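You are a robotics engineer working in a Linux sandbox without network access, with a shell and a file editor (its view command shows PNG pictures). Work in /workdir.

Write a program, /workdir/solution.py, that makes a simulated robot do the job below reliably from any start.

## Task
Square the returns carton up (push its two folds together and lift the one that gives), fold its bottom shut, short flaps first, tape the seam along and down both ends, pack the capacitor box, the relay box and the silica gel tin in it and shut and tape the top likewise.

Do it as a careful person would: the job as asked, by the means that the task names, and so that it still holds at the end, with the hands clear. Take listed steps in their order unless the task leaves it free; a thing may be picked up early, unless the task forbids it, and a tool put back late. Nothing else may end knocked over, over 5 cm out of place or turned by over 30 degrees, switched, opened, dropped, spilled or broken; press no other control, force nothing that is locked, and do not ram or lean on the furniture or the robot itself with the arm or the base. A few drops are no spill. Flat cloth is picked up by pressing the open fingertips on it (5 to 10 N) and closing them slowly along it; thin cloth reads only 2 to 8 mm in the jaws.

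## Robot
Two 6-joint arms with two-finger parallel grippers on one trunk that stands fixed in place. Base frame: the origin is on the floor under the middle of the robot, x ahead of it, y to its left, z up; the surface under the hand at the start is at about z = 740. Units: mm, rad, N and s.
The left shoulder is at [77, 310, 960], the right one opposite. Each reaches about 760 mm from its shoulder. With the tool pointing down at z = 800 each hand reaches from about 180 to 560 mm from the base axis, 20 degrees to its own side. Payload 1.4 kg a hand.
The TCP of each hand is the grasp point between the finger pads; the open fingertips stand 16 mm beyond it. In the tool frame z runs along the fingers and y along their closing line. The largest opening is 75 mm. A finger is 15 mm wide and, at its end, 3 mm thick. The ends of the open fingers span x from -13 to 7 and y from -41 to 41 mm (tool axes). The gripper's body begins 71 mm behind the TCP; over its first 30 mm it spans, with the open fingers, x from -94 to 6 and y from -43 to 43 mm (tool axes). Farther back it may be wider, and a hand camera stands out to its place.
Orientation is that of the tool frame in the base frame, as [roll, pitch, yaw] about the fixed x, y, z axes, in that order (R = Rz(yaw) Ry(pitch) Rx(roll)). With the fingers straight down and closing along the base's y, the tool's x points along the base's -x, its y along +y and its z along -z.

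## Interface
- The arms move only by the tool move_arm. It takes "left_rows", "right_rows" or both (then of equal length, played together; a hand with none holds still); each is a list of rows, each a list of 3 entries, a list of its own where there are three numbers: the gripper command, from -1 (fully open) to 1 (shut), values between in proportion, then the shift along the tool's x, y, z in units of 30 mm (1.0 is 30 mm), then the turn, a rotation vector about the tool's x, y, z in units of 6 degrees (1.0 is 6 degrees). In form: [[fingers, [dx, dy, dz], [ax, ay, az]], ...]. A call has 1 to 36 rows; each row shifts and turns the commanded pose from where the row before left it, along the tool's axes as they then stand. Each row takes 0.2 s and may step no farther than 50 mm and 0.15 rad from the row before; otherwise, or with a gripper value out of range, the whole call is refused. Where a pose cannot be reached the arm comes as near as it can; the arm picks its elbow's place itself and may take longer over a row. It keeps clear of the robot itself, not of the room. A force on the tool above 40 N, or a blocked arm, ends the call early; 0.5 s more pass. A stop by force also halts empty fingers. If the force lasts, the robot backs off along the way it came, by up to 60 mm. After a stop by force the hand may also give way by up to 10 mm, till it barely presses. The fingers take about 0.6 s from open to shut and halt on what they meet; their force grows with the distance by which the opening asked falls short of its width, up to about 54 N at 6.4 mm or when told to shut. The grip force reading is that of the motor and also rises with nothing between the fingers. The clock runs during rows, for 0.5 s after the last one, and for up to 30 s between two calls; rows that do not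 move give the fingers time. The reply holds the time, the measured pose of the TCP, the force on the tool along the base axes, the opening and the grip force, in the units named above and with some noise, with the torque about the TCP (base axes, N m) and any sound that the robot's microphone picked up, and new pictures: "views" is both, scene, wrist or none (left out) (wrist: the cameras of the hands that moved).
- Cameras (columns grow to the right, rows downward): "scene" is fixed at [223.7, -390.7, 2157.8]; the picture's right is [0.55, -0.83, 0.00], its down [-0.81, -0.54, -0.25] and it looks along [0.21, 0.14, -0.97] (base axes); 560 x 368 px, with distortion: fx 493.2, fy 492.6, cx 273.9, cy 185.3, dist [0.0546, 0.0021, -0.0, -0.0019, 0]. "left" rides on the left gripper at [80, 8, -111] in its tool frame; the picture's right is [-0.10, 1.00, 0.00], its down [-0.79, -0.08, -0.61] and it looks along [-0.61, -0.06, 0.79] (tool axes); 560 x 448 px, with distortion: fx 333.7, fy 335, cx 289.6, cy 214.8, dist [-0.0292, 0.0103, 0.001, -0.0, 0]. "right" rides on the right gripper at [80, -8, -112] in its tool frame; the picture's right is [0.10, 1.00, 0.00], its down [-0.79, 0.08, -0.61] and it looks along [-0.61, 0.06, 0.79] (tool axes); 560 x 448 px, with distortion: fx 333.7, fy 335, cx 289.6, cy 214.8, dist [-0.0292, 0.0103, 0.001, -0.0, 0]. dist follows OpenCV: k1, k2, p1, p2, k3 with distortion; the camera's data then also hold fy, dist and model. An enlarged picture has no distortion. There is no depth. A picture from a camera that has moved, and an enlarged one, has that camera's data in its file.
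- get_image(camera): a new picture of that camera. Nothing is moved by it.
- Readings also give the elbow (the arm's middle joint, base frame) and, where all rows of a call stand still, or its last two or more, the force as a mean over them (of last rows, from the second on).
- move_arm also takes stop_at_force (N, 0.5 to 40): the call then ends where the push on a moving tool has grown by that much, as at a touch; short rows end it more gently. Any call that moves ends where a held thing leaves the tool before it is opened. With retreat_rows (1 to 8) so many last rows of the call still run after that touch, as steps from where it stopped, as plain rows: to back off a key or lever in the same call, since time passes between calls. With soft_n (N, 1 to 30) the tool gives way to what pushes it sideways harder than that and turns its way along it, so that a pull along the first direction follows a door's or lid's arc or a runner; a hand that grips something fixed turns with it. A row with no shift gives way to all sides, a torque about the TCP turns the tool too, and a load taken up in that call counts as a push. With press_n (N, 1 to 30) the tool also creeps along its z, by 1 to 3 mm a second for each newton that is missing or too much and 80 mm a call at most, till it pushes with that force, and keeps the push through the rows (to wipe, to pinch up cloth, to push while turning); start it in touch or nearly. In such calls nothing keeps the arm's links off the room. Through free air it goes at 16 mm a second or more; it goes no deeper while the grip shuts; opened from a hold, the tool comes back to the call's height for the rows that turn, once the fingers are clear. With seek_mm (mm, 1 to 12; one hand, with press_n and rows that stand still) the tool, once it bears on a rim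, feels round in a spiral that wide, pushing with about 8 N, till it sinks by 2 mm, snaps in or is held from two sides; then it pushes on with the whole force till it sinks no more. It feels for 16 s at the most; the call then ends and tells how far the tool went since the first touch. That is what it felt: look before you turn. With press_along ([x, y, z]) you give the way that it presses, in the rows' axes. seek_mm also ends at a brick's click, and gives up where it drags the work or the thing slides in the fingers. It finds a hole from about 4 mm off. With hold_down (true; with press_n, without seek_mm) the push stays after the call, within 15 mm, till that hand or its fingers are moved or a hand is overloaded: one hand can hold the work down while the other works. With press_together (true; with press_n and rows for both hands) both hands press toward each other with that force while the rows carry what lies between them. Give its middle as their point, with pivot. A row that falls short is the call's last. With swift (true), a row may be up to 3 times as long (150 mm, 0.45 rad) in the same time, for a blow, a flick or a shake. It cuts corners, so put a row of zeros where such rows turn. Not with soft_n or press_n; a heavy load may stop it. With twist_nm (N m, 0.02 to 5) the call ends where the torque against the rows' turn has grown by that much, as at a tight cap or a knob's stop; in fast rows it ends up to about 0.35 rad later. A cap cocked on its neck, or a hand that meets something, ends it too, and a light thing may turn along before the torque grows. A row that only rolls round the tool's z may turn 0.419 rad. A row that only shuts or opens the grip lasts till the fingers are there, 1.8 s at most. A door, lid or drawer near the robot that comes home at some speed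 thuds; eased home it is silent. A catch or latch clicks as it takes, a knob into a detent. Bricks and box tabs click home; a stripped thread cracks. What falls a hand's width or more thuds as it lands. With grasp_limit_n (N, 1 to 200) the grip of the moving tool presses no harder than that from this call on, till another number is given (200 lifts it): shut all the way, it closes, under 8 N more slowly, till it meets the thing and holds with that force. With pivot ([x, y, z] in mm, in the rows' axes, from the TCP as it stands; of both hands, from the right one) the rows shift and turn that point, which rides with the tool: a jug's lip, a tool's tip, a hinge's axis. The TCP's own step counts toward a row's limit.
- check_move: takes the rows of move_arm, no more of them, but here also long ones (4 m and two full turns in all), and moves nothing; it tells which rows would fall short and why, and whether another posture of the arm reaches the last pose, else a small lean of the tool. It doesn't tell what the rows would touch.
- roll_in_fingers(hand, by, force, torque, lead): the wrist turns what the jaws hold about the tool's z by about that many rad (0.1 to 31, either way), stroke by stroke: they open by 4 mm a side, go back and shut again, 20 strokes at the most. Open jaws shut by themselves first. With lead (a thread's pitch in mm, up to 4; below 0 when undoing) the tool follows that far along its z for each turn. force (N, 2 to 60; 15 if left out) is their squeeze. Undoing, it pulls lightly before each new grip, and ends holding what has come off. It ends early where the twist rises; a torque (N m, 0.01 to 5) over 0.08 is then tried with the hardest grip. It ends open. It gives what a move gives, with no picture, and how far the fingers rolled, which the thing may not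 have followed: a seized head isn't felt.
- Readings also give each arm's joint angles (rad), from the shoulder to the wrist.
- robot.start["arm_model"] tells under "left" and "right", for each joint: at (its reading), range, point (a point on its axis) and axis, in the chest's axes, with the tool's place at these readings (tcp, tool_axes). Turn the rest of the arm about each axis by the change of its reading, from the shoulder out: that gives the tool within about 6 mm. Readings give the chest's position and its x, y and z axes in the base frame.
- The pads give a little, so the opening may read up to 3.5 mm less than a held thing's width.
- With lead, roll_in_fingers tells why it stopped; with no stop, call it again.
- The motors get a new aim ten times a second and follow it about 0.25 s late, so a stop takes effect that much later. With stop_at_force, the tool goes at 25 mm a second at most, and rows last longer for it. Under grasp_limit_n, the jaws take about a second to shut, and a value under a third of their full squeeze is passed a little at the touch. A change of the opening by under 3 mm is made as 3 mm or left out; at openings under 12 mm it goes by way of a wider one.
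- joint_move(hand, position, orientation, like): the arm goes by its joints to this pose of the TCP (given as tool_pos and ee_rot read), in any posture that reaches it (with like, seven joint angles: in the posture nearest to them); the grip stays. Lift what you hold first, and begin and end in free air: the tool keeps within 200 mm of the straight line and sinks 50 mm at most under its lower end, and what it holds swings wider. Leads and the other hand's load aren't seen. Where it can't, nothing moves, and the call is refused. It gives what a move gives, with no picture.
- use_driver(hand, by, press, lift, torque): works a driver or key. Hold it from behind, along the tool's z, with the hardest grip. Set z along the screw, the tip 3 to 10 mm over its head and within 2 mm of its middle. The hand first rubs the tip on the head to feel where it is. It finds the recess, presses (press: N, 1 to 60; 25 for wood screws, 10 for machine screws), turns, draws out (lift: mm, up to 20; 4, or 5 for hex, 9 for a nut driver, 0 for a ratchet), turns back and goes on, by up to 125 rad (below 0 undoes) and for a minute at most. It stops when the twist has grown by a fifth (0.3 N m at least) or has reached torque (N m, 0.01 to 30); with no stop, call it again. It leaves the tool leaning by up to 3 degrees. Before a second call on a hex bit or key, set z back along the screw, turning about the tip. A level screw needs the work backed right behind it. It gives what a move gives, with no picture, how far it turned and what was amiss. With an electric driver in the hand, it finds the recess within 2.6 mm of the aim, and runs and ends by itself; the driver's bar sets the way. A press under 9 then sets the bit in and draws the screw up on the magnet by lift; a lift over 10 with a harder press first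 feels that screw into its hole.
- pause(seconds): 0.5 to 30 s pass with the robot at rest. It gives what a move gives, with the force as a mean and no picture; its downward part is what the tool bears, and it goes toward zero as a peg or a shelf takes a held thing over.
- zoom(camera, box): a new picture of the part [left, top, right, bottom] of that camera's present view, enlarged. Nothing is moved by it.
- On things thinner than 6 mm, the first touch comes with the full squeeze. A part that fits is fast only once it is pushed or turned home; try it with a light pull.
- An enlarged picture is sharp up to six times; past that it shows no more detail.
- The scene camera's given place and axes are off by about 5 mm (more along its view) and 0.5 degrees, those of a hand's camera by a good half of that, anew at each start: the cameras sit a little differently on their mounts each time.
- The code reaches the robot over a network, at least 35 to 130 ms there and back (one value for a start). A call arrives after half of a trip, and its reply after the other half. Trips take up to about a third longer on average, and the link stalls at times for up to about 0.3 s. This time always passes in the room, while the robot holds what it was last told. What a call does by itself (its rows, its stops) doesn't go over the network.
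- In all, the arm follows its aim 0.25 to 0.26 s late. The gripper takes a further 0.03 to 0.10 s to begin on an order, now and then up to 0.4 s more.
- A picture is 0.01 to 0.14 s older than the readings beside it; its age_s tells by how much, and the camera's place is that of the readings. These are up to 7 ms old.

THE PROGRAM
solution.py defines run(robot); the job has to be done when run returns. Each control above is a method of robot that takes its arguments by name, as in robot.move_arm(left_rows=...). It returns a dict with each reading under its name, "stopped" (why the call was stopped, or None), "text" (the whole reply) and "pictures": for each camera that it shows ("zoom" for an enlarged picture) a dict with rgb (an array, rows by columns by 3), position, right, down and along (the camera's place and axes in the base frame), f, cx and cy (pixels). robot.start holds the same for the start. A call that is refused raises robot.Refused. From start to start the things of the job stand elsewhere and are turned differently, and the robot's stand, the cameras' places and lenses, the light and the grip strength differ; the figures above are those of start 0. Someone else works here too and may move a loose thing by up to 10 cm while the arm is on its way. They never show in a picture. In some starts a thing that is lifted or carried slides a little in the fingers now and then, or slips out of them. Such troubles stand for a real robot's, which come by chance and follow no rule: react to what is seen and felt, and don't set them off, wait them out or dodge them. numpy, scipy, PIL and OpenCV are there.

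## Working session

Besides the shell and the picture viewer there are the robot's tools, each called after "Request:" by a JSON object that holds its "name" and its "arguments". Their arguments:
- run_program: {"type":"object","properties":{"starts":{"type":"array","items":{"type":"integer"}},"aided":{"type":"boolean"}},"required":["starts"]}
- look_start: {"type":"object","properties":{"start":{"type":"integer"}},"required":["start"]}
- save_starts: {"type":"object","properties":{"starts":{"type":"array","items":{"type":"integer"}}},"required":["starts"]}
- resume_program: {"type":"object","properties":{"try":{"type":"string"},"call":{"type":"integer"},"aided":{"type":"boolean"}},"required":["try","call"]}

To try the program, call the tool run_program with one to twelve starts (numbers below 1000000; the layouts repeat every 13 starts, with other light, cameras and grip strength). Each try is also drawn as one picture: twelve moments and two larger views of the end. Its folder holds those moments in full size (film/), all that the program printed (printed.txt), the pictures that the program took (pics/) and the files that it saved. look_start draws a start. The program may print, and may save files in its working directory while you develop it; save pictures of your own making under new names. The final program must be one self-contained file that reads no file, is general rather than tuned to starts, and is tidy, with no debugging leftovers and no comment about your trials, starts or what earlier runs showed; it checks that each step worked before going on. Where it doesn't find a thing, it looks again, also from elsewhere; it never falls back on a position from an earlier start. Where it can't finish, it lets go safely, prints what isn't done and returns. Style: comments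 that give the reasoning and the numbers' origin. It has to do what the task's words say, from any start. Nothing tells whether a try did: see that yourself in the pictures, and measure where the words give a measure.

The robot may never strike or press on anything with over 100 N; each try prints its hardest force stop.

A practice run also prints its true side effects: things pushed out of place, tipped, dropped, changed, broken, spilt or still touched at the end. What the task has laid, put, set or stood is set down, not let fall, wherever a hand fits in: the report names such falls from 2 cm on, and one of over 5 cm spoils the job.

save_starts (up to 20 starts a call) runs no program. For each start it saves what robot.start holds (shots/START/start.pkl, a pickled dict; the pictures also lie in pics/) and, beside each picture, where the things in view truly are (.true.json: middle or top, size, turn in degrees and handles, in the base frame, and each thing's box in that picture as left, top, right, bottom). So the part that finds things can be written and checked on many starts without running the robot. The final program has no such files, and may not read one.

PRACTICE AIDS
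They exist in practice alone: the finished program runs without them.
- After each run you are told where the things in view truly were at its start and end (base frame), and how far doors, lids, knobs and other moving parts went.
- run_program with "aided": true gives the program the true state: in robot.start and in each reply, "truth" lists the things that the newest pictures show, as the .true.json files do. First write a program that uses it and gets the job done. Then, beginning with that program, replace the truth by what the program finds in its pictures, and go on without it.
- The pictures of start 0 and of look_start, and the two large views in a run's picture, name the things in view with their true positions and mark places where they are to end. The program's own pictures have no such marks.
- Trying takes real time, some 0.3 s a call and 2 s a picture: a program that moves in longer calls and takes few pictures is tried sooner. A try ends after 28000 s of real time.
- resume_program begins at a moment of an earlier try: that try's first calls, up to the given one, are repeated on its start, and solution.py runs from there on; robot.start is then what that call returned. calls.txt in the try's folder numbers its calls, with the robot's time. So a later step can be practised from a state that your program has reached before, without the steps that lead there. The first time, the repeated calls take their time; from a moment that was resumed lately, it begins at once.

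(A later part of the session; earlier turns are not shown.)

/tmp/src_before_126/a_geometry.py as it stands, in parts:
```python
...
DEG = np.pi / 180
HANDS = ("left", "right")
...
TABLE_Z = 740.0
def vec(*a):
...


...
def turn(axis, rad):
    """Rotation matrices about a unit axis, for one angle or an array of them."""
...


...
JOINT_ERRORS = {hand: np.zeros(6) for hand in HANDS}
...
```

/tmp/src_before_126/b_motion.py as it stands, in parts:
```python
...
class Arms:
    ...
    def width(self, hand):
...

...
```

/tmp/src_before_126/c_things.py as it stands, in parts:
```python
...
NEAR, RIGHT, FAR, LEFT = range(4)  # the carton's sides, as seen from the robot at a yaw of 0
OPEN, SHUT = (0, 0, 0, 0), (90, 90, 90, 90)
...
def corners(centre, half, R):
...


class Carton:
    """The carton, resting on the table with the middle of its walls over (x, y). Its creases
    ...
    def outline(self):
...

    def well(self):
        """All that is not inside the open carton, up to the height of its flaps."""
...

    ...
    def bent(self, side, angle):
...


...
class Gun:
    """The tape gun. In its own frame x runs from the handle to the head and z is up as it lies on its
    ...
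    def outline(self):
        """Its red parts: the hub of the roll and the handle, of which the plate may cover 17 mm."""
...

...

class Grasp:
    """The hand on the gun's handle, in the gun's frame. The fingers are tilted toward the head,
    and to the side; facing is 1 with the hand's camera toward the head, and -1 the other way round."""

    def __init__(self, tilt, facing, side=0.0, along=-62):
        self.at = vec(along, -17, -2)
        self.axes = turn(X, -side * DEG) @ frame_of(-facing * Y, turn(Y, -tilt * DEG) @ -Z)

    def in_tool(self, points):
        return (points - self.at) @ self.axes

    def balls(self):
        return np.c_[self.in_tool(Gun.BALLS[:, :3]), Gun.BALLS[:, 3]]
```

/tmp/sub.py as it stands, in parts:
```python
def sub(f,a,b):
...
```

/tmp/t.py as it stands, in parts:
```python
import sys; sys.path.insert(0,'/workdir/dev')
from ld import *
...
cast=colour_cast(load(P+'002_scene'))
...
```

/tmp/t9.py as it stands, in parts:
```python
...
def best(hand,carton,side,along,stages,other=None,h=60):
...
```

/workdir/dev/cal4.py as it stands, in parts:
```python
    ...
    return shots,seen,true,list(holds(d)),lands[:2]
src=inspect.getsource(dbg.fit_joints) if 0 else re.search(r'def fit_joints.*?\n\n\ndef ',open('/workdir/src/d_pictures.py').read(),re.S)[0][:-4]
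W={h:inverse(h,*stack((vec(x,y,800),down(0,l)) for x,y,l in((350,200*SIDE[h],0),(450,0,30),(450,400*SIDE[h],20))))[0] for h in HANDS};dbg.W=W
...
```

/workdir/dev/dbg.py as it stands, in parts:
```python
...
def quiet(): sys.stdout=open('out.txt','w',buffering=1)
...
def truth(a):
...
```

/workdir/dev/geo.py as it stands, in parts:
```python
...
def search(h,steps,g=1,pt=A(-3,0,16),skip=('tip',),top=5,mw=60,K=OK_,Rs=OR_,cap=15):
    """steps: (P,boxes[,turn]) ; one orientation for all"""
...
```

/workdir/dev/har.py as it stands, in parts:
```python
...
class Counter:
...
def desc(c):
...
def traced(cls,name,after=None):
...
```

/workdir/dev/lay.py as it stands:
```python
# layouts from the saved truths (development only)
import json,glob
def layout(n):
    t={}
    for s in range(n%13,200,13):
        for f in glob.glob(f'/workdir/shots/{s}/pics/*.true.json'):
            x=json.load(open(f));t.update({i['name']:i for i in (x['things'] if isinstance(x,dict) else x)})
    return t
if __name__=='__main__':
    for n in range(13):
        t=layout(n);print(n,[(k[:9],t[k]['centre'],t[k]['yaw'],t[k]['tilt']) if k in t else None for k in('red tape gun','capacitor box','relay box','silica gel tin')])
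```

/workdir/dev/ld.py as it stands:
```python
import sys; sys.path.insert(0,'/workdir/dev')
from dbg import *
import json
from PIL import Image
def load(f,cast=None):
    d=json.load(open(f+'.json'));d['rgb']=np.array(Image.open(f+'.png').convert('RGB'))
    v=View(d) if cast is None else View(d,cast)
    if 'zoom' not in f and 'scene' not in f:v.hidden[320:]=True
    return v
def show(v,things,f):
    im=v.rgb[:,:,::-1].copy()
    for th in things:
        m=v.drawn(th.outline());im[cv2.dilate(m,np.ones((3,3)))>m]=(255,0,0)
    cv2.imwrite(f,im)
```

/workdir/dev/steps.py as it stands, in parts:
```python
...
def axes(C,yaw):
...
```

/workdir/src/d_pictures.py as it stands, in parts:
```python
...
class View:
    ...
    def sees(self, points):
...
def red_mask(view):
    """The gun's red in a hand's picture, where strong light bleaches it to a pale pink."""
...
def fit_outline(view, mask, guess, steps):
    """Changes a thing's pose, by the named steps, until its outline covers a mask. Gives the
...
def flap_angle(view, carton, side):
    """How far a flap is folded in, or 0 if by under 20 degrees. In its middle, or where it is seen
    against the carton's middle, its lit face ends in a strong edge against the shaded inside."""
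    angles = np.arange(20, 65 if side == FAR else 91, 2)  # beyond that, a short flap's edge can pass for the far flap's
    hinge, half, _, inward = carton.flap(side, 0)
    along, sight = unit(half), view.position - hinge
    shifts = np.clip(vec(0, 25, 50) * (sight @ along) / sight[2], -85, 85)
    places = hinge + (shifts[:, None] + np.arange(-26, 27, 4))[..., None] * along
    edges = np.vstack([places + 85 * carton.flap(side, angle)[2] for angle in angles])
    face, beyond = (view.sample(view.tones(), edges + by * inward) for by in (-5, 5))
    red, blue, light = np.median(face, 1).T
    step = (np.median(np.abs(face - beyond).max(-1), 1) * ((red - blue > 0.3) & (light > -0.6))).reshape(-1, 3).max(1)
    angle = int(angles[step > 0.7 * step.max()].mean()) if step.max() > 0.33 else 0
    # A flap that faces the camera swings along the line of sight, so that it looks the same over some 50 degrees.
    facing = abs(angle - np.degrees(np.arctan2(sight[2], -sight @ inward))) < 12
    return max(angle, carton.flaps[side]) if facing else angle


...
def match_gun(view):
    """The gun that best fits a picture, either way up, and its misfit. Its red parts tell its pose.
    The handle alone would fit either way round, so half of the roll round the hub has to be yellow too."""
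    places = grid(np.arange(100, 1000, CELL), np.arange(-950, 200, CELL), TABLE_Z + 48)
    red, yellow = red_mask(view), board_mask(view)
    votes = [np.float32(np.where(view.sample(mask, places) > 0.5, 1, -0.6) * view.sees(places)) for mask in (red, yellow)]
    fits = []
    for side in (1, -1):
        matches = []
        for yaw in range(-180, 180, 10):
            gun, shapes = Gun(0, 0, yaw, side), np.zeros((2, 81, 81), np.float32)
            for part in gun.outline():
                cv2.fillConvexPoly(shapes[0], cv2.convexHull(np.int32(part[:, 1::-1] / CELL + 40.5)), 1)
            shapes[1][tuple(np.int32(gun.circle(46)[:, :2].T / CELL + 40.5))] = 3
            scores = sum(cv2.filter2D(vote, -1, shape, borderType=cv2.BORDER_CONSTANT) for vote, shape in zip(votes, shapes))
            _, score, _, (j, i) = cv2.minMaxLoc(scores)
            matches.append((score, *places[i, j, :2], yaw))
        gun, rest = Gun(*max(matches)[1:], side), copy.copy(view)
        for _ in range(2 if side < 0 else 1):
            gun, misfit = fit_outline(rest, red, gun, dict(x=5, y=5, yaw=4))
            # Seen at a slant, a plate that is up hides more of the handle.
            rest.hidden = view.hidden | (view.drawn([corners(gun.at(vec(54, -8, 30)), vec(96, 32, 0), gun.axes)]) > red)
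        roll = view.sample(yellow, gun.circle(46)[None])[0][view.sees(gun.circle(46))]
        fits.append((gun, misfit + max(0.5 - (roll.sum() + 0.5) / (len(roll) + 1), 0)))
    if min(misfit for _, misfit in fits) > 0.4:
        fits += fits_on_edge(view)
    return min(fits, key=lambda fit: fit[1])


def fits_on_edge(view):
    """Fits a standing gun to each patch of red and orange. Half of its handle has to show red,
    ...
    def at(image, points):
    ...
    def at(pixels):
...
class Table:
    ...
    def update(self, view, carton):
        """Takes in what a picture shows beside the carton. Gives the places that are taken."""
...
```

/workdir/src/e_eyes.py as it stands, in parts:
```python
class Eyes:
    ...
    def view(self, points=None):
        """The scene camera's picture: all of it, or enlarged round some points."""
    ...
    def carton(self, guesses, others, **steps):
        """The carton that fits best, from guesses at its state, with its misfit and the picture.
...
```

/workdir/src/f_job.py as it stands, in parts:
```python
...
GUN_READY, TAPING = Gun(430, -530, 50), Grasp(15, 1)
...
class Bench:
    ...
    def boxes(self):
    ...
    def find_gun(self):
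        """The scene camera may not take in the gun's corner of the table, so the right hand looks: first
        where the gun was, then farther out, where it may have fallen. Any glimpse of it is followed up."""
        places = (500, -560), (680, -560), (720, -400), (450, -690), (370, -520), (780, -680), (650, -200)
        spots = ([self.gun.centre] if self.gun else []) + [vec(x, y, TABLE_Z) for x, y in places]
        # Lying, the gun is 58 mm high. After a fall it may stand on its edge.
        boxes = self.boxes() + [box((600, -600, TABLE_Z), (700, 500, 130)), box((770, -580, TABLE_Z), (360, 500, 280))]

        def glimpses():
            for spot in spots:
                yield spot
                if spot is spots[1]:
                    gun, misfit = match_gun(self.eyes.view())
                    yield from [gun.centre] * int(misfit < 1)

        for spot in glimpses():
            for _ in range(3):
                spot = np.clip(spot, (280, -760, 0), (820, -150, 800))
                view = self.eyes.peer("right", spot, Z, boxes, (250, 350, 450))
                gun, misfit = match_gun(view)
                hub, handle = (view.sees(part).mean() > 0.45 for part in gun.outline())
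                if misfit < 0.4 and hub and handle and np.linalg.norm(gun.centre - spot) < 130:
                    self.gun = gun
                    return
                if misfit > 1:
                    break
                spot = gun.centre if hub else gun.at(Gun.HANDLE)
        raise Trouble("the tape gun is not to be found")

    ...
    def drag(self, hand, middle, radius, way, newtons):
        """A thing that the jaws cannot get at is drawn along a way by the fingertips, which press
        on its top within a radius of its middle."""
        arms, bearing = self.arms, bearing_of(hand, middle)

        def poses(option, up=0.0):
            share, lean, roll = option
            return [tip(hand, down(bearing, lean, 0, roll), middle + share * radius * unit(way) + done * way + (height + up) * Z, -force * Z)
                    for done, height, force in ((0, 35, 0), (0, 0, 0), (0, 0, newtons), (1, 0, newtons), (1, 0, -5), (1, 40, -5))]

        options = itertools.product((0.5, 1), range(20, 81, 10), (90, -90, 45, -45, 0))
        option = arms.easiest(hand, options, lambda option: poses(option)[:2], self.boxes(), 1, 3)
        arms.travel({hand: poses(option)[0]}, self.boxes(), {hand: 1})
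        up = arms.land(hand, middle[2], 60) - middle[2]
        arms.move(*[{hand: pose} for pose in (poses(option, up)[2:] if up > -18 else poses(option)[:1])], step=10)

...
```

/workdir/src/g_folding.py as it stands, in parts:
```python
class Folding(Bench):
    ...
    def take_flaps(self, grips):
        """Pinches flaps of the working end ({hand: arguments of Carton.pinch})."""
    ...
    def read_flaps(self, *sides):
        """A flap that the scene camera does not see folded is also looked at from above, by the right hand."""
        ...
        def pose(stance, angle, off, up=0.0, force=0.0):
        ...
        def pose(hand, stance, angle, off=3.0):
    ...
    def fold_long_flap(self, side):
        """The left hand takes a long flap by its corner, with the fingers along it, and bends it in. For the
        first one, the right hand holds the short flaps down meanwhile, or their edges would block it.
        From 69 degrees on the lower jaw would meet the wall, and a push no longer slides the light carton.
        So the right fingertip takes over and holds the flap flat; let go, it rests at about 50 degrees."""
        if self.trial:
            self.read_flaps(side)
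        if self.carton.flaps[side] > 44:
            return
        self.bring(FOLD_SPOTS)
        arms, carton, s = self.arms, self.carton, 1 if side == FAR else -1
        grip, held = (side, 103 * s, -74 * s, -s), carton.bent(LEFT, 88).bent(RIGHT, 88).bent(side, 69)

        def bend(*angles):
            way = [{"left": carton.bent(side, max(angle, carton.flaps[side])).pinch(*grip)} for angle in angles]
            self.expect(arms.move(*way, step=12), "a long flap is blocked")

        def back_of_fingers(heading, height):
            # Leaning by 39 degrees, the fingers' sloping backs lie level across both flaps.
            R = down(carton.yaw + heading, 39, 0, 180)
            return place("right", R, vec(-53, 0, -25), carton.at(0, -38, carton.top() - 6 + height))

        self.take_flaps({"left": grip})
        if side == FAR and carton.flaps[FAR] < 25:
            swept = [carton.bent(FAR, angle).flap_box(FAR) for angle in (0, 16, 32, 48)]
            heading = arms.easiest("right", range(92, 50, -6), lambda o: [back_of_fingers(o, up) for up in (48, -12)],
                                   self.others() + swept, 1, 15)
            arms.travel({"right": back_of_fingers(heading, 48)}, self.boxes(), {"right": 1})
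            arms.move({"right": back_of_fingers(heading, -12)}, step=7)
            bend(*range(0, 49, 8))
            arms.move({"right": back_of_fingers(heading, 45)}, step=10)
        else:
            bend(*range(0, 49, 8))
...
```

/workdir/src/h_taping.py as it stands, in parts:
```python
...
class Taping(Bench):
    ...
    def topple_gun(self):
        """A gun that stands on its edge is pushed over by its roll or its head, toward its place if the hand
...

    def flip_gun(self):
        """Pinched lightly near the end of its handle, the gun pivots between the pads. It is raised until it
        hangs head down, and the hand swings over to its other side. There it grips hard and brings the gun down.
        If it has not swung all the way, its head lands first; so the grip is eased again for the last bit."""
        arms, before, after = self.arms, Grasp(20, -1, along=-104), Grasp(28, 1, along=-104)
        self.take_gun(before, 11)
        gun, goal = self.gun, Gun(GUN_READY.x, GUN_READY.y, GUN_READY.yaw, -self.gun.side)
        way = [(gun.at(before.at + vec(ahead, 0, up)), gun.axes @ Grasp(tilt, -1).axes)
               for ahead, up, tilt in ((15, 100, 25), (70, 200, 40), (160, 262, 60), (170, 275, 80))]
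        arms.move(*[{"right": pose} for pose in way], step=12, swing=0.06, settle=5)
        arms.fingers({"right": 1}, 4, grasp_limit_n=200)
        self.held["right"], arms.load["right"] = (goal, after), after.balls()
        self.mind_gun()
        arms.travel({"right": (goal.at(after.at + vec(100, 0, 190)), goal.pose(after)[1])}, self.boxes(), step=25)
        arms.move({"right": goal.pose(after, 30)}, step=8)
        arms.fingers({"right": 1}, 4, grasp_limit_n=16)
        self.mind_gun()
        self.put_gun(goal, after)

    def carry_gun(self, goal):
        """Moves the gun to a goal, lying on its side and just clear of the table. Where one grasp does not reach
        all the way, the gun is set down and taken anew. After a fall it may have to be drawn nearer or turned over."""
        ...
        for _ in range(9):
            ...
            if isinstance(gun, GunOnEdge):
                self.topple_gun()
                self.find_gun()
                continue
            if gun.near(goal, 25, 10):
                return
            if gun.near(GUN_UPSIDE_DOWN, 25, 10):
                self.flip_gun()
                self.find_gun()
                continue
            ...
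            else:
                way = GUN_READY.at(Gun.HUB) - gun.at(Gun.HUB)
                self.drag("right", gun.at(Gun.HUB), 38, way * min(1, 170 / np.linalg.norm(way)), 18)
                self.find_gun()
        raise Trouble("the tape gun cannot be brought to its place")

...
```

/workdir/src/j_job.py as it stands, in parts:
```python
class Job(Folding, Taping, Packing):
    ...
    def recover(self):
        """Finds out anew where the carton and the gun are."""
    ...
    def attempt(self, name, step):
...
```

View /tmp/a.png

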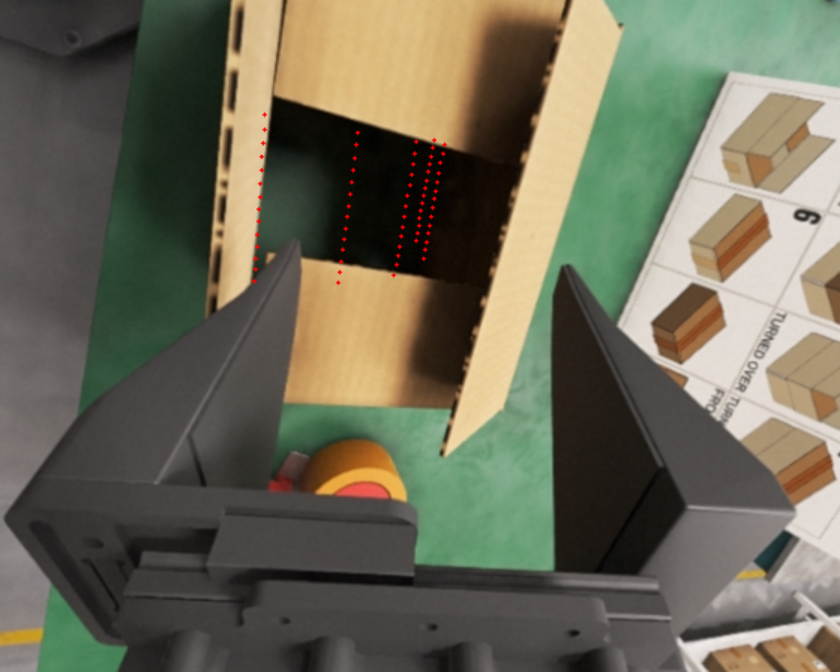

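```bash
cd /workdir; export OMP_NUM_THREADS=1; cat > /tmp/e.py <<'E'
import sys; sys.path.insert(0,'dev')
from sub import *
sub('d_pictures.py','''    step = (np.median(np.abs(face - beyond).max(-1), 1) * ((red - blue > 0.3) & (light > -0.6))).reshape(-1, 3).max(1)
''','''    lit = light > max(-0.6, 3.9 - view.cast[2])  # a hand's picture has no reference; 3.9 is a fifth of full scale
    step = (np.median(np.abs(face - beyond).max(-1), 1) * (lit & (red - blue > 0.3))).reshape(-1, 3).max(1)
''')
sub('g_folding.py','''        if self.trial:
            self.read_flaps(side)
        if self.carton.flaps[side] > 44:''','''        if self.trial and self.carton.flaps[side] >= 0:  # until it is taken, it stays flared
            self.read_flaps(side)
        if self.carton.flaps[side] > 44:''')
sub('g_folding.py','''        self.take_flaps({"left": grip})
        if side == FAR and''','''        self.take_flaps({"left": grip})
        self.carton = carton.bent(side, max(carton.flaps[side], 0))
        if side == FAR and''')
E
python3 /tmp/e.py; python3 /tmp/t.py | tail -8; grep -h "   peer" runs/*/out.txt | wc -l
cat > /tmp/t2.py <<'E'
import sys; sys.path.insert(0,'/workdir/dev')
from ld import *
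import dbg
for f in glob.glob('runs/*/out.txt'):
    for l in open(f):
        if l.startswith('   peer') and '[(0' in l:
            n=l.split()[1];x,y,yaw,p,s=[float(t.lstrip('yps')) for t in re.search(r'C\((.*?)\)',l)[1].split(',')]
            v=pickle.load(open(os.path.dirname(f)+'/'+n+'.pkl','rb'))
            for under in (OPEN,SHUT):
                c=Carton(x,y,yaw,p,s,under=under)
                print(f[5:-8],n,l[l.index('[(0'):].strip() if under==OPEN else '',[flap_angle(v,c,k) for k in range(4)],end=' ')
            print()
E
python3 /tmp/t2.py | head -40
```

```text
-15 0 22
-10 0 20
-5 0 0
0 0 0
5 0 0
10 0 0
15 0 0
[-0.  -3.6 -7.2]
30
125_start559 v024_peer [(0, 67), (1, 79), (2, 37), (3, 78)] [0, 79, 0, 78] 125_start559 v024_peer  [0, 0, 0, 48] 
125_start559 v029_peer [(0, 68), (1, 26), (2, 53), (3, 84)] [65, 80, 53, 78] 125_start559 v029_peer  [0, 0, 29, 0] 
125_start559 v060_peer [(0, 44), (1, 79), (2, 35), (3, 71)] [52, 80, 42, 0] 125_start559 v060_peer  [32, 79, 0, 71] 
125_start559 v065_peer [(0, 52), (1, 86), (2, 58), (3, 86)] [76, 86, 50, 60] 125_start559 v065_peer  [52, 84, 59, 86] 
125_start557 v022_peer [(0, 69), (1, 82), (2, 0), (3, 78)] [0, 83, 0, 78] 125_start557 v022_peer  [0, 56, 0, 73] 
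125_start557 v027_peer [(0, 68), (1, 0), (2, 56), (3, 54)] [68, 0, 56, 63] 125_start557 v027_peer  [0, 0, 26, 0] 
125_start557 v060_peer [(0, 42), (1, 86), (2, 26), (3, 67)] [53, 79, 44, 0] 125_start557 v060_peer  [31, 85, 0, 67] 
125_start557 v065_peer [(0, 66), (1, 33), (2, 54), (3, 84)] [46, 0, 0, 0] 125_start557 v065_peer  [67, 33, 54, 85] 
125_start558 v020_peer [(0, 0), (1, 0), (2, 64), (3, 67)] [0, 0, 0, 68] 125_start558 v020_peer  [0, 0, 0, 41] 
125_start558 v025_peer [(0, 66), (1, 80), (2, 52), (3, 27)] [66, 80, 52, 29] 125_start558 v025_peer  [0, 0, 23, 0] 
125_start558 v069_peer [(0, 44), (1, 79), (2, 25), (3, 65)] [50, 79, 47, 0] 125_start558 v069_peer  [30, 79, 47, 65] 
125_start558 v074_peer [(0, 55), (1, 83), (2, 60), (3, 0)] [73, 38, 60, 77] 125_start558 v074_peer  [55, 83, 60, 85] 
125_start520 v022_peer [(0, 66), (1, 76), (2, 31), (3, 71)] [0, 75, 0, 83] 125_start520 v022_peer  [0, 51, 0, 81] 
125_start520 v027_peer [(0, 66), (1, 52), (2, 52), (3, 28)] [66, 52, 52, 28] 125_start520 v027_peer  [0, 0, 23, 0] 
125_start520 v060_peer [(0, 30), (1, 69), (2, 32), (3, 28)] [43, 38, 24, 73] 125_start520 v060_peer  [30, 69, 60, 68] 
125_start520 v065_peer [(0, 54), (1, 87), (2, 55), (3, 79)] [62, 38, 58, 81] 125_start520 v065_peer  [54, 87, 56, 81] 
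125_start157 v024_peer [(0, 0), (1, 75), (2, 42), (3, 75)] [0, 75, 0, 75] 125_start157 v024_peer  [0, 0, 0, 47] 
125_start157 v029_peer [(0, 71), (1, 70), (2, 51), (3, 90)] [71, 70, 51, 90] 125_start157 v029_peer  [0, 0, 28, 0] 
125_start157 v120_peer [(0, 24), (1, 71), (2, 33), (3, 77)] [38, 0, 36, 63] 125_start157 v120_peer  [25, 71, 48, 77] 
125_start157 v125_peer [(0, 54), (1, 84), (2, 51), (3, 28)] [62, 36, 52, 79] 125_start157 v125_peer  [55, 84, 50, 87] 
125_start511 v024_peer [(0, 0), (1, 80), (2, 0), (3, 86)] [0, 79, 0, 88] 125_start511 v024_peer  [0, 55, 0, 71] 
125_start511 v029_peer [(0, 67), (1, 0), (2, 56), (3, 62)] [66, 0, 56, 53] 125_start511 v029_peer  [0, 0, 26, 0] 
125_start511 v068_peer [(0, 32), (1, 44), (2, 37), (3, 64)] [70, 57, 42, 58] 125_start511 v068_peer  [32, 50, 40, 65] 
125_start511 v073_peer [(0, 56), (1, 24), (2, 53), (3, 77)] [74, 83, 52, 0] 125_start511 v073_peer  [55, 0, 53, 77] 
125_start524 v028_peer [(0, 67), (1, 89), (2, 48), (3, 60)] [0, 89, 0, 60] 125_start524 v028_peer  [0, 66, 0, 51] 
125_start524 v033_peer [(0, 67), (1, 40), (2, 53), (3, 64)] [67, 43, 52, 64] 125_start524 v033_peer  [0, 0, 23, 0] 
125_start563 v039_peer [(0, 0), (1, 79), (2, 0), (3, 75)] [0, 79, 0, 75] 125_start563 v039_peer  [0, 54, 0, 66] 
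125_start563 v044_peer [(0, 66), (1, 39), (2, 49), (3, 26)] [66, 39, 49, 28] 125_start563 v044_peer  [0, 0, 20, 0] 
125_start563 v083_peer [(0, 43), (1, 83), (2, 38), (3, 61)] [51, 81, 43, 0] 125_start563 v083_peer  [32, 82, 44, 62] 
125_start563 v088_peer [(0, 52), (1, 0), (2, 52), (3, 80)] [67, 81, 53, 0] 125_start563 v088_peer  [51, 0, 52, 80] 
```

```bash
cd /workdir; export OMP_NUM_THREADS=1; cat > /tmp/t3.py <<'E'
import sys; sys.path.insert(0,'/workdir/dev')
from ld import *
class GunAslant(Gun):
    def __init__(self, x, y, yaw, side, pitch=0.0, roll=0.0):
        super().__init__(x, y, yaw, side)
        self.pitch, self.roll, self.axes = pitch, roll, self.axes @ turn(Y, -pitch * DEG) @ turn(X, roll * DEG)
        self.centre[2] += TABLE_Z - np.vstack([corners(*b) for b in self.boxes()])[:, 2].min()
    def moved(self, x, y, yaw, pitch, roll):
        return GunAslant(self.x + x, self.y + y, self.yaw + yaw, self.side, self.pitch + pitch, self.roll + roll)
P='runs/132_start178/pics/'
for n in (337,339,341,343,345,347,350,352,354):
    v=load(P+f'{n}_right');g,m=match_gun(v)
    a,m2=fit_outline(v,red_mask(v),GunAslant(g.x,g.y,g.yaw,g.side),dict(x=-20,y=10,yaw=8,pitch=12,roll=12))
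    print(n,type(g).__name__,np.round([g.x,g.y,g.yaw,g.side]),round(m,2),'|',np.round([a.x,a.y,a.yaw,a.pitch,a.roll]),round(m2,2),a.at(Gun.HUB),v.position)
    show(v,[g,a],f'/tmp/g{n}.png')
E
python3 /tmp/t3.py; python3 dev/mont.py /tmp 'g3*.png' 3 0.8; sed -n 325,340p runs/132_start178/calls.txt; ls runs/132_start178
```

```text
337 Gun [ 803. -537.   52.    1.] 0.85 | [ 765. -529.   70.   27.  -54.] 0.08 [ 747.7 -494.6  833.7] [ 315.3 -444.4 1139.1]
339 Gun [ 749. -520.   63.    1.] 0.94 | [ 727. -501.   75.   19.  -27.] 0.4 [ 712.6 -471.1  827.8] [ 439.7 -352.1 1050.4]
341 Gun [ 758. -524.   60.    1.] 0.98 | [ 730. -504.   74.   18.  -26.] 0.39 [ 716.7 -473.7  827. ] [ 443.5 -363.8 1049.7]
343 Gun [ 801. -535.   54.    1.] 0.84 | [ 762. -531.   62.   21.  -50.] 0.12 [ 750.3 -493.3  831.4] [ 380.5 -471.  1102.5]
345 Gun [ 751. -520.   62.    1.] 0.92 | [ 734. -506.   67.   12.  -20.] 0.47 [ 726.7 -472.8  821.2] [ 448.1 -350.5 1053.7]
347 Gun [ 750. -521.   62.    1.] 0.93 | [ 731. -503.   74.   18.  -26.] 0.39 [ 716.8 -472.5  827.1] [ 446.3 -362.7 1052.1]
350 Gun [ 752. -524.   79.    1.] 1.26 | [ 733. -511.   72.   16.  -24.] 0.54 [ 720.5 -479.4  824.8] [ 476.8 -385.8  984.1]
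352 Gun [ 750. -517.   64.    1.] 0.87 | [ 734. -500.   72.   18.  -24.] 0.38 [ 721.2 -469.7  826.2] [ 437.  -353.8 1073.2]
354 Gun [ 751. -520.   62.    1.] 0.93 | [ 729. -502.   74.   18.  -26.] 0.4 [ 714.9 -471.2  827.2] [ 440.4 -355.9 1052. ]
9 pics
325 767.0 s get_image
326 769.0 s move_arm
327 769.0 s get_image
328 772.6 s move_arm
329 772.7 s get_image
330 775.7 s move_arm
331 775.8 s get_image
332 778.2 s move_arm
333 778.2 s get_image
334 783.2 s move_arm
335 783.3 s get_image
336 789.5 s move_arm
337 789.5 s get_image
338 792.0 s move_arm
339 792.1 s get_image
340 797.5 s move_arm
calls.txt
film
film.png
pics
printed.txt
solution.py
```

View /tmp/a.png

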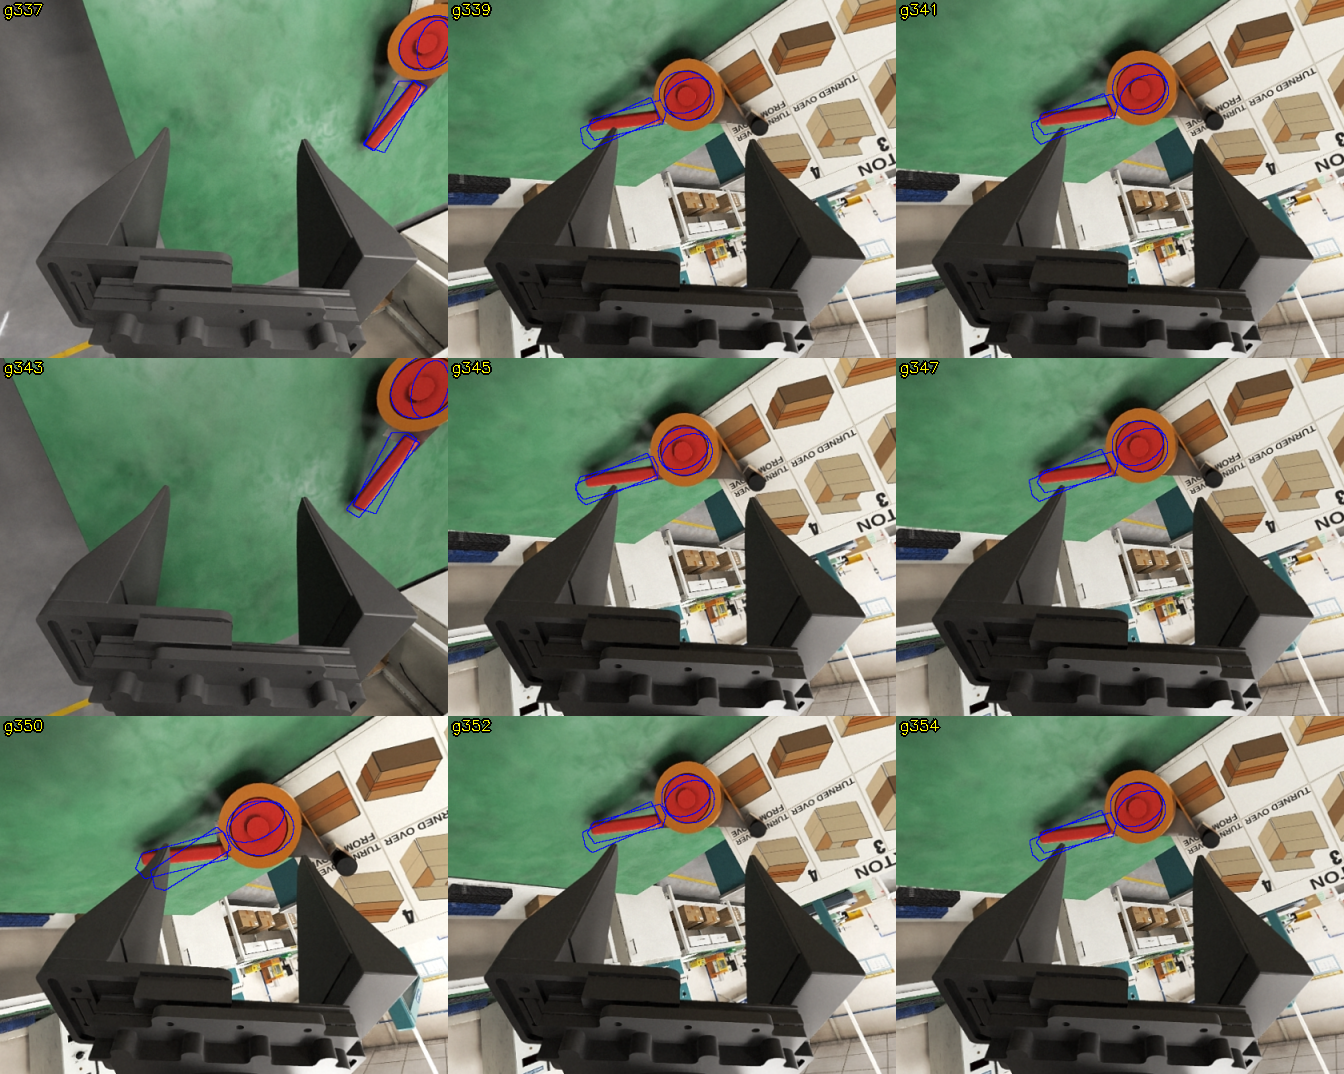

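```bash
cd /workdir; export OMP_NUM_THREADS=1; cat > /tmp/e.py <<'E'
import sys; sys.path.insert(0,'dev')
from sub import *
sub('c_things.py','''class Grasp:''','''class GunAslant(Gun):
    """It may also lean on something, with its lowest point on the table."""

    def __init__(self, x, y, yaw, side, pitch=0.0, roll=0.0):
        super().__init__(x, y, yaw, side)
        self.pitch, self.roll, self.axes = pitch, roll, self.axes @ turn(Y, -pitch * DEG) @ turn(X, roll * DEG)
        self.centre[2] += TABLE_Z - (self.at(self.BALLS[:, :3])[:, 2] - self.BALLS[:, 3]).min()

    def moved(self, x, y, yaw, pitch, roll):
        return GunAslant(self.x + x, self.y + y, self.yaw + yaw, self.side, self.pitch + pitch, self.roll + roll)


class Grasp:''')
sub('d_pictures.py','''        fits += fits_on_edge(view)
    return min(fits, key=lambda fit: fit[1])
''','''        fits += fits_on_edge(view) + fits_aslant(view, *min(fits, key=lambda fit: fit[1]))
    return min(fits, key=lambda fit: fit[1])


def fits_aslant(view, level, misfit):
    """Fits a leaning gun, from the level one that fits best. With two more unknowns, it has to fit twice as well."""
    if misfit > 1.6:
        return []
    red, gun = red_mask(view), GunAslant(level.x, level.y, level.yaw, level.side)
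    for _ in range(3):
        gun, misfit = fit_outline(view, red, gun, dict(x=-15, y=10, yaw=8, pitch=12, roll=15))
    return [(gun, 2 * misfit)] if 0.3 < gun.axes[2, 2] < 0.94 else []  # from 20 to 72 degrees
''')
E
python3 /tmp/e.py; cat > /tmp/t3.py <<'E'
import sys; sys.path.insert(0,'/workdir/dev')
from ld import *
import time
P='runs/132_start178/pics/'
for n in (337,339,341,343,345,347,350,352,354):
    v=load(P+f'{n}_right');t=time.time();a,m=match_gun(v)
    print(n,type(a).__name__,np.round([a.x,a.y,a.yaw,getattr(a,'pitch',0),getattr(a,'roll',0)]),round(m,2),a.at(Gun.HUB),a.at(Gun.HANDLE),round(time.time()-t,1))
    show(v,[a],f'/tmp/g{n}.png')
E
python3 /tmp/t3.py; nproc; ls runs/*/pics/*_right.png | wc -l; grep -h "fit v.* G(" runs/1[012]*/out.txt | wc -l
```

```text
337 GunAslant [ 778. -532.   66.   23.  -54.] 0.11 [ 763.9 -495.5  820.3] [ 751.4 -617.   778.7] 2.8
339 GunAslant [ 750. -517.   62.   19.  -58.] 0.43 [ 738.1 -477.4  806.7] [ 715.5 -600.6  775.6] 2.8
341 GunAslant [ 751. -520.   61.   19.  -57.] 0.41 [ 740.6 -480.   806.7] [ 715.7 -602.7  775.5] 2.8
343 GunAslant [ 774. -532.   67.   24.  -54.] 0.12 [ 758.3 -495.2  822.5] [ 748.2 -616.3  779.3] 2.6
345 GunAslant [ 750. -516.   62.   19.  -58.] 0.44 [ 738.6 -476.2  807. ] [ 716.6 -599.4  775.7] 2.6
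347 GunAslant [ 751. -518.   61.   19.  -57.] 0.42 [ 739.8 -478.6  806.7] [ 716.1 -601.5  775.5] 2.8
350 GunAslant [ 753. -526.   62.   20.  -64.] 0.58 [ 742.  -485.1  805.6] [ 717.  -608.2  776.3] 6.5
352 GunAslant [ 752. -515.   61.   19.  -56.] 0.41 [ 741.2 -475.5  807. ] [ 717.4 -598.3  775.3] 2.7
354 GunAslant [ 747. -514.   64.   20.  -59.] 0.46 [ 734.1 -474.6  810.2] [ 715.5 -597.8  776.7] 2.6
1
3635
1603
```

```bash
cd /workdir; export OMP_NUM_THREADS=1; cat > /tmp/e.py <<'E'
import sys; sys.path.insert(0,'dev')
from sub import *
sub('d_pictures.py','With two more unknowns, it has to fit twice as well.','With two more unknowns, its misfit counts more.')
sub('d_pictures.py','[(gun, 2 * misfit)]','[(gun, 1.6 * misfit)]')
E
python3 /tmp/e.py; cat > /tmp/t4.py <<'E'
import sys; sys.path.insert(0,'/workdir/dev')
from ld import *
import random,time
L=[]
for f in sorted(glob.glob('runs/1[012]*/out.txt')):
    for l in open(f):
        m=re.match(r'   fit (v\d+_fit) G\(.*\) ([\d.]+)',l)
        if m and 0.36<float(m[2])<1.6:L.append((os.path.dirname(f)+'/'+m[1],float(m[2])))
print(len(L));random.seed(1);random.shuffle(L);t=time.time();k=0;n=0
for f,m0 in L:
    if time.time()-t>150:break
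    v=pickle.load(open(f+'.pkl','rb'))
    if v.position[2]>1600:continue
    a,m=match_gun(v);n+=1
    if isinstance(a,GunAslant):
        ok=[v.sees(p).mean()>0.45 for p in a.outline()]
        print(f[5:],m0,np.round([a.x,a.y,a.yaw,a.side,a.pitch,a.roll]),round(m,2),ok)
        if m<.4 and all(ok):show(v,[a],f'/tmp/h{k:02d}.png');k+=1
print(n)
E
rm -f /tmp/h??.png; python3 /tmp/t4.py; python3 dev/mont.py /tmp 'h??.png' 4 0.6
```

```text
583
112_start159/v096_fit 0.809 [ 605. -605.  149.    1.   -2.   41.] 0.07 [np.True_, np.False_]
36
Traceback (most recent call last):
  File "/workdir/dev/mont.py", line 17, in <module>
    cv2.imwrite('/tmp/a.png',np.vstack(rows));print(len(ims),'pics')
                             ~~~~~~~~~^^^^^^
    return _nx.concatenate(arrs, 0, dtype=dtype, casting=casting)
           ~~~~~~~~~~~~~~~^^^^^^^^^^^^^^^^^^^^^^^^^^^^^^^^^^^^^^^
ValueError: need at least one array to concatenate
```

```bash
cd /workdir; export OMP_NUM_THREADS=1; cat > /tmp/e.py <<'E'
import sys; sys.path.insert(0,'dev')
from sub import *
sub('h_taping.py','''    def flip_gun(self):''','''    def draw_gun(self, part, radius):
        """Draws the gun by a part of it toward its place, by 170 mm at most."""
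        way = (GUN_READY.at(part) - self.gun.at(part)) * vec(1, 1, 0)
        self.drag("right", self.gun.at(part), radius, way * min(1, 170 / np.linalg.norm(way)), 18)

    def flip_gun(self):''')
sub('h_taping.py','''                self.topple_gun()
                self.find_gun()
                continue
''','''                self.topple_gun()
                self.find_gun()
                continue
            if isinstance(gun, GunAslant):  # a push on its hub would bear on what it leans on
                self.draw_gun(Gun.HANDLE - 20 * X, -12)
                self.find_gun()
                continue
''')
sub('h_taping.py','''                way = GUN_READY.at(Gun.HUB) - gun.at(Gun.HUB)
                self.drag("right", gun.at(Gun.HUB), 38, way * min(1, 170 / np.linalg.norm(way)), 18)
''','''                self.draw_gun(Gun.HUB, 38)
''')
sub('f_job.py','''                if misfit < 0.4 and hub and handle and np.linalg.norm(gun.centre - spot) < 130:''','''                likely = self.gun_home or type(gun) is Gun  # until it has been picked up, it lies flat
                if likely and misfit < 0.4 and hub and handle and np.linalg.norm(gun.centre - spot) < 130:''')
sub('f_job.py','''on its top within a radius of its middle."""''','''on its top within a radius of its middle: on the side that leads, or on the other if the radius is below 0."""''')
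E
python3 /tmp/e.py; dev/wrap.sh "last=0"; sed -n 296,326p runs/132_start178/calls.txt | tr '\n' ';'; cat src/b_motion.py | sed -n 1,75p
```

```text
296 716.1 s get_image;297 718.4 s move_arm;298 718.4 s get_image;299 722.2 s move_arm;300 722.3 s get_image;301 726.1 s move_arm;302 726.2 s get_image;303 728.4 s move_arm;304 728.5 s get_image;305 729.7 s get_image;306 732.0 s move_arm;307 732.0 s get_image;308 738.7 s move_arm;309 738.7 s get_image;310 741.0 s move_arm;311 741.0 s get_image;312 743.6 s move_arm;313 743.7 s get_image;314 746.3 s move_arm;315 746.3 s get_image;316 748.5 s move_arm;317 748.5 s get_image;318 751.5 s move_arm;319 751.6 s get_image;320 758.0 s move_arm;321 758.0 s get_image;322 762.9 s move_arm;323 763.0 s get_image;324 767.0 s move_arm;325 767.0 s get_image;326 769.0 s move_arm;

# ----------------------------------------------------------------------------- motion
NOTHING = np.zeros((0, 4))


class Trouble(Exception):
    """A step did not work out."""


class Arms:
    """Moves the two arms, and keeps track of the commanded poses that rows start from."""

    def __init__(self, robot):
        self.robot = robot
        self.reading = robot.start
        self.command = {h: self.pose(h) for h in HANDS}
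        self.grip = {h: float(np.clip(1 - self.width(h) / 37.5, -1, 1)) for h in HANDS}
        self.load = dict.fromkeys(HANDS, NOTHING)  # balls of what a hand carries
        self.unsure = set()  # hands whose commanded pose is known only roughly
        self.sounds = []
        self.random = np.random.default_rng(0)

    def as_read(self, hand):
        return vec(*self.reading[hand + "_tool_pos"]), Rotation.from_euler("xyz", self.reading[hand + "_ee_rot"]).as_matrix()

    def pose(self, hand):
        return corrected(hand, self.as_read(hand), JOINT_ERRORS[hand])

    def correct(self, hand, errors):
        self.command[hand] = corrected(hand, self.command[hand], errors - JOINT_ERRORS[hand])
        JOINT_ERRORS[hand] = errors

    def point(self, hand, point=FINGERTIP):
        p, R = self.pose(hand)
        return p + R @ point

    def force(self, hand):
        return vec(*self.reading[hand + "_wrist_force"])

    def width(self, hand):
        return self.reading[hand + "_grip_width"]

    def joints(self, hand):
        return inverse(hand, *self.command[hand])[0]

    def balls(self, hand, q=None, grip=None):
        tool = np.vstack([hand_balls(hand, self.grip[hand] if grip is None else grip), self.load[hand]])
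        return arm_balls(hand, self.joints(hand) if q is None else q, tool)

    def play(self, paths, settle=1, **options):
        """Runs paths (hand: one pose a row) together. Returns whether they ran to their end."""
        count = max(len(path) for path in paths.values()) + settle
        paths = {h: list(path) + [path[-1]] * (count - len(path)) for h, path in paths.items()}
        for first in range(0, count, 36):
            rows = {}
            for hand, path in paths.items():
                part = path[first:first + 36]
                told = [corrected(hand, pose, -JOINT_ERRORS[hand]) for pose in (self.command[hand], *part)]
                rows[hand + "_rows"] = [[self.grip[hand], (R0.T @ (p - p0) / 30).tolist(), (rotvec(R0.T @ R) / (6 * DEG)).tolist()]
                                        for (p0, R0), (p, R) in zip(told, told[1:])]
                self.command[hand] = part[-1]
            self.reading = self.robot.move_arm(**rows, **options)
            self.sounds += re.findall("rip|snap|thud", str(self.reading.get("heard")))
            if self.reading["stopped"] or "out of reach" in self.reading["text"]:
                # The robot takes its command back to about where the tool has got to.
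                # After a mishap it does so for both hands, even for one that was only pressing on something.
                mishap = re.search("left the tool|passed its limit", self.reading["text"])
                for hand in HANDS if mishap else paths:
                    self.command[hand] = self.pose(hand)
                    self.unsure.add(hand)
                return False
        return True

    def move(self, *stations, step=20.0, swing=0.1, settle=1, **options):
```

Request:
{"name": "run_program", "arguments": {"starts": [178], "aided": true}}

```text
start 178: the program ran to its end; ended at 69 s after 51 calls; force stops 0; side effects: none; picture: runs/133_start178/film.png
truly, at the start (base frame, mm): returns carton middle [453.0, -290.0, 742.0], turned -6.0 degrees; capacitor box middle [602.0, 11.0, 768.0], turned -33.0 degrees; returns carton inside top [449.0, -335.0, 828.0], turned -6.0 degrees; relay box middle [466.0, 74.0, 766.0], turned -95.0 degrees; silica gel tin middle [348.0, 63.0, 771.0], turned 110.0 degrees; returns carton left wall middle [418.0, -287.0, 749.0], turned to 2.0 degrees (shut 90.0, open 0.0); returns carton left bottom flap middle [409.0, -376.0, 749.0], turned to 0.0 degrees (shut 90.0, open 0.0); returns carton left top flap middle [427.0, -197.0, 749.0], turned to 0.0 degrees (shut 90.0, open 0.0); returns carton front bottom flap middle [444.0, -384.0, 742.0], turned to 0.0 degrees (shut 90.0, open 0.0); returns carton front top flap middle [462.0, -197.0, 742.0], turned to 0.0 degrees (shut 90.0, open 0.0); returns board middle [464.0, 74.0, 744.0], turned -95.0 degrees; returns carton back wall middle [622.0, -307.0, 752.0], turned to 178.0 degrees (shut 90.0, open 0.0); returns carton back bottom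 flap middle [613.0, -400.0, 752.0], turned to 0.0 degrees (shut 90.0, open 0.0); returns carton back top flap middle [631.0, -214.0, 752.0], turned to 0.0 degrees (shut 90.0, open 0.0)
truly, at the end (base frame, mm): returns carton middle [453.0, -290.0, 742.0], turned -6.0 degrees; capacitor box middle [602.0, 11.0, 768.0], turned -33.0 degrees; returns carton inside top [449.0, -335.0, 828.0], turned -6.0 degrees; relay box middle [466.0, 74.0, 766.0], turned -95.0 degrees; silica gel tin middle [348.0, 63.0, 771.0], turned 110.0 degrees; red tape gun middle [504.0, -667.0, 769.0], turned 16.0 degrees; returns carton left bottom flap middle [409.0, -376.0, 749.0], turned to 0.0 degrees (shut 90.0, open 0.0); returns carton front bottom flap middle [444.0, -384.0, 742.0], turned to 0.0 degrees (shut 90.0, open 0.0); returns carton back bottom flap middle [613.0, -400.0, 752.0], turned to 0.0 degrees (shut 90.0, open 0.0); returns carton left wall middle [418.0, -287.0, 749.0], turned to 2.0 degrees (shut 90.0, open 0.0); returns carton back wall middle [622.0, -307.0, 752.0], turned to 178.0 degrees (shut 90.0, open 0.0); returns carton left top flap middle [427.0, -197.0, 749.0], turned to 0.0 degrees (shut 90.0, open 0.0); returns carton front top flap middle [462.0, -197.0, 742.0], turned to 0.0 degrees (shut 90.0, open 0.0); returns carton back top flap middle [631.0, -214.0, 752.0], turned to 0.0 degrees (shut 90.0, open 0.0)
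truly, parts that move: returns carton left wall turns from 90 (shut) to 0 (open) degrees: 2 at the start, 2 to 2 on the way, 2 at the end; returns carton left bottom flap turns from 90 (shut) to 0 (open) degrees: 0 at the start, 0 to 0 on the way, 0 at the end; returns carton left top flap turns from 90 (shut) to 0 (open) degrees: 0 at the start, 0 to 0 on the way, 0 at the end; returns carton front bottom flap turns from 90 (shut) to 0 (open) degrees: 0 at the start, 0 to 0 on the way, 0 at the end; returns carton front top flap turns from 90 (shut) to 0 (open) degrees: 0 at the start, 0 to 0 on the way, 0 at the end; returns carton back wall turns from 90 (shut) to 0 (open) degrees: 178 at the start, 178 to 178 on the way, 178 at the end; returns carton back bottom flap turns from 90 (shut) to 0 (open) degrees: 0 at the start, 0 to 0 on the way, 0 at the end; returns carton back top flap turns from 90 (shut) to 0 (open) degrees: 0 at the start, 0 to 0 on the way, 0 at the end
```

```bash
cd /workdir; cat runs/133_start178/out.txt | grep -v "^  [a-z_]*:[0-9]" | tail; sed -n 262,297p runs/132_start178/calls.txt | tr '\n' ';'; python3 dev/mont.py runs/132_start178/pics '26*_zoom.png,27*_zoom.png,28*_zoom.png,29*_zoom.png,29*_scene.png,30*_scene.png' 4 0.6
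```

```text
      joints [ 0.7  0.5  0.3 -0.4 -1.   0.3] [ 0.6 -1.  -0.5 -1.  -3.1 -0.4] [-4.6 -8.   0. ] 0.8116727003048194
   rim v003_rim rel([470  69 782],y85) 0.96
   rim v004_rim cap([607   6 788],y-33) 0.69
   rim v005_rim sil([353  56 793],y-0) 0.92
   fit v006_fit G(519,-674,y15) 0.132
   fit v007_fit G(541,-702,y15) 0.414
      match_gun G(519,-674,y15) 1 0.13
      gun G(519,-674,y15) 1
END t=67
   T end cap[602  11 768]y-33t6 [ 453 -290  742] y84 t0 mid=[ 537. -299.] rel[466  74 766]y-95t0 sil[348  63 771]y110t0
262 641.1 s move_arm;263 644.9 s move_arm;264 647.2 s move_arm;265 653.1 s move_arm;266 655.5 s move_arm;267 657.9 s move_arm;268 660.2 s move_arm;269 662.5 s move_arm;270 664.7 s move_arm;271 666.9 s move_arm;272 668.2 s move_arm;273 670.0 s move_arm;274 671.5 s move_arm;275 672.7 s move_arm;276 674.2 s move_arm;277 675.5 s move_arm;278 676.9 s move_arm;279 678.2 s move_arm;280 679.6 s move_arm;281 684.4 s move_arm;282 687.7 s move_arm;283 690.8 s move_arm;284 695.6 s move_arm;285 702.2 s move_arm;286 704.2 s pause;287 705.1 s move_arm;288 706.1 s move_arm;289 707.1 s move_arm;290 708.0 s move_arm;291 708.1 s zoom;292 709.4 s joint_move;293 712.1 s move_arm;294 712.2 s get_image;295 716.1 s move_arm;296 716.1 s get_image;297 718.4 s move_arm;3 pics
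```

View /tmp/a.png

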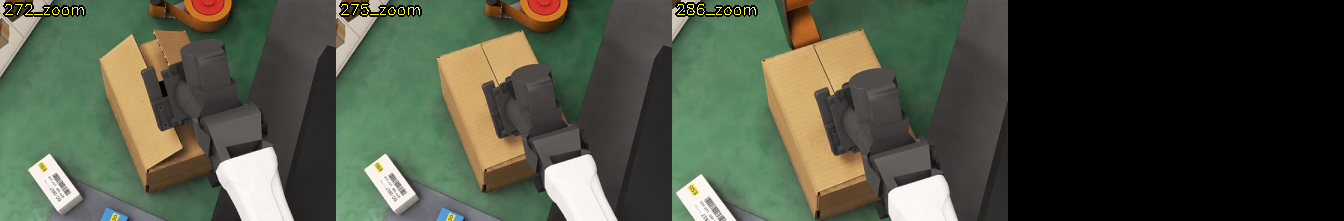

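```bash
cd /workdir; cat > solution.py <<'E'
import sys; sys.path.insert(0,'/workdir/dev')
from har import *
def gt_(job,tag):
    t=truth(job.arms);print('   TRUE',tag,[(n,x['centre'],x['yaw'],x['tilt']) for n,x in t.items() if 'gun' in n or 'leaf' in n])
def run(robot):
    quiet();r=Counter(robot)
    job,_,_,_=pickle.load(open('/workdir/runs/133_start178/ck_1.pkl','rb'));JOINT_ERRORS.update(job.JE);J[0]=job
    a=job.arms;a.robot=r;a.reading=robot.start;a.command={h:a.pose(h) for h in HANDS};a.unsure.update(HANDS)
    a.grip={h: float(np.clip(1 - a.width(h) / 37.5, -1, 1)) for h in HANDS}
    job.gun_home=job.gun;job.gun=GUN_READY;job.carton=Carton(450,-180,39,flaps=SHUT)
    print(job.table.tall)
    traced(Bench,'find_gun',lambda s,r,a:(print('  FOUND',type(s.gun).__name__,desc(s.gun),getattr(s.gun,'pitch',0),getattr(s.gun,'roll',0),s.gun.at(Gun.HANDLE-20*X)),gt_(s,'')))
    def step():
        if not job.trial:job.recover()
        job.carry_gun(GUN_READY);job.find_gun()
    print('RESULT',job.attempt('gun',step))
E
```

```text
(no output)
```

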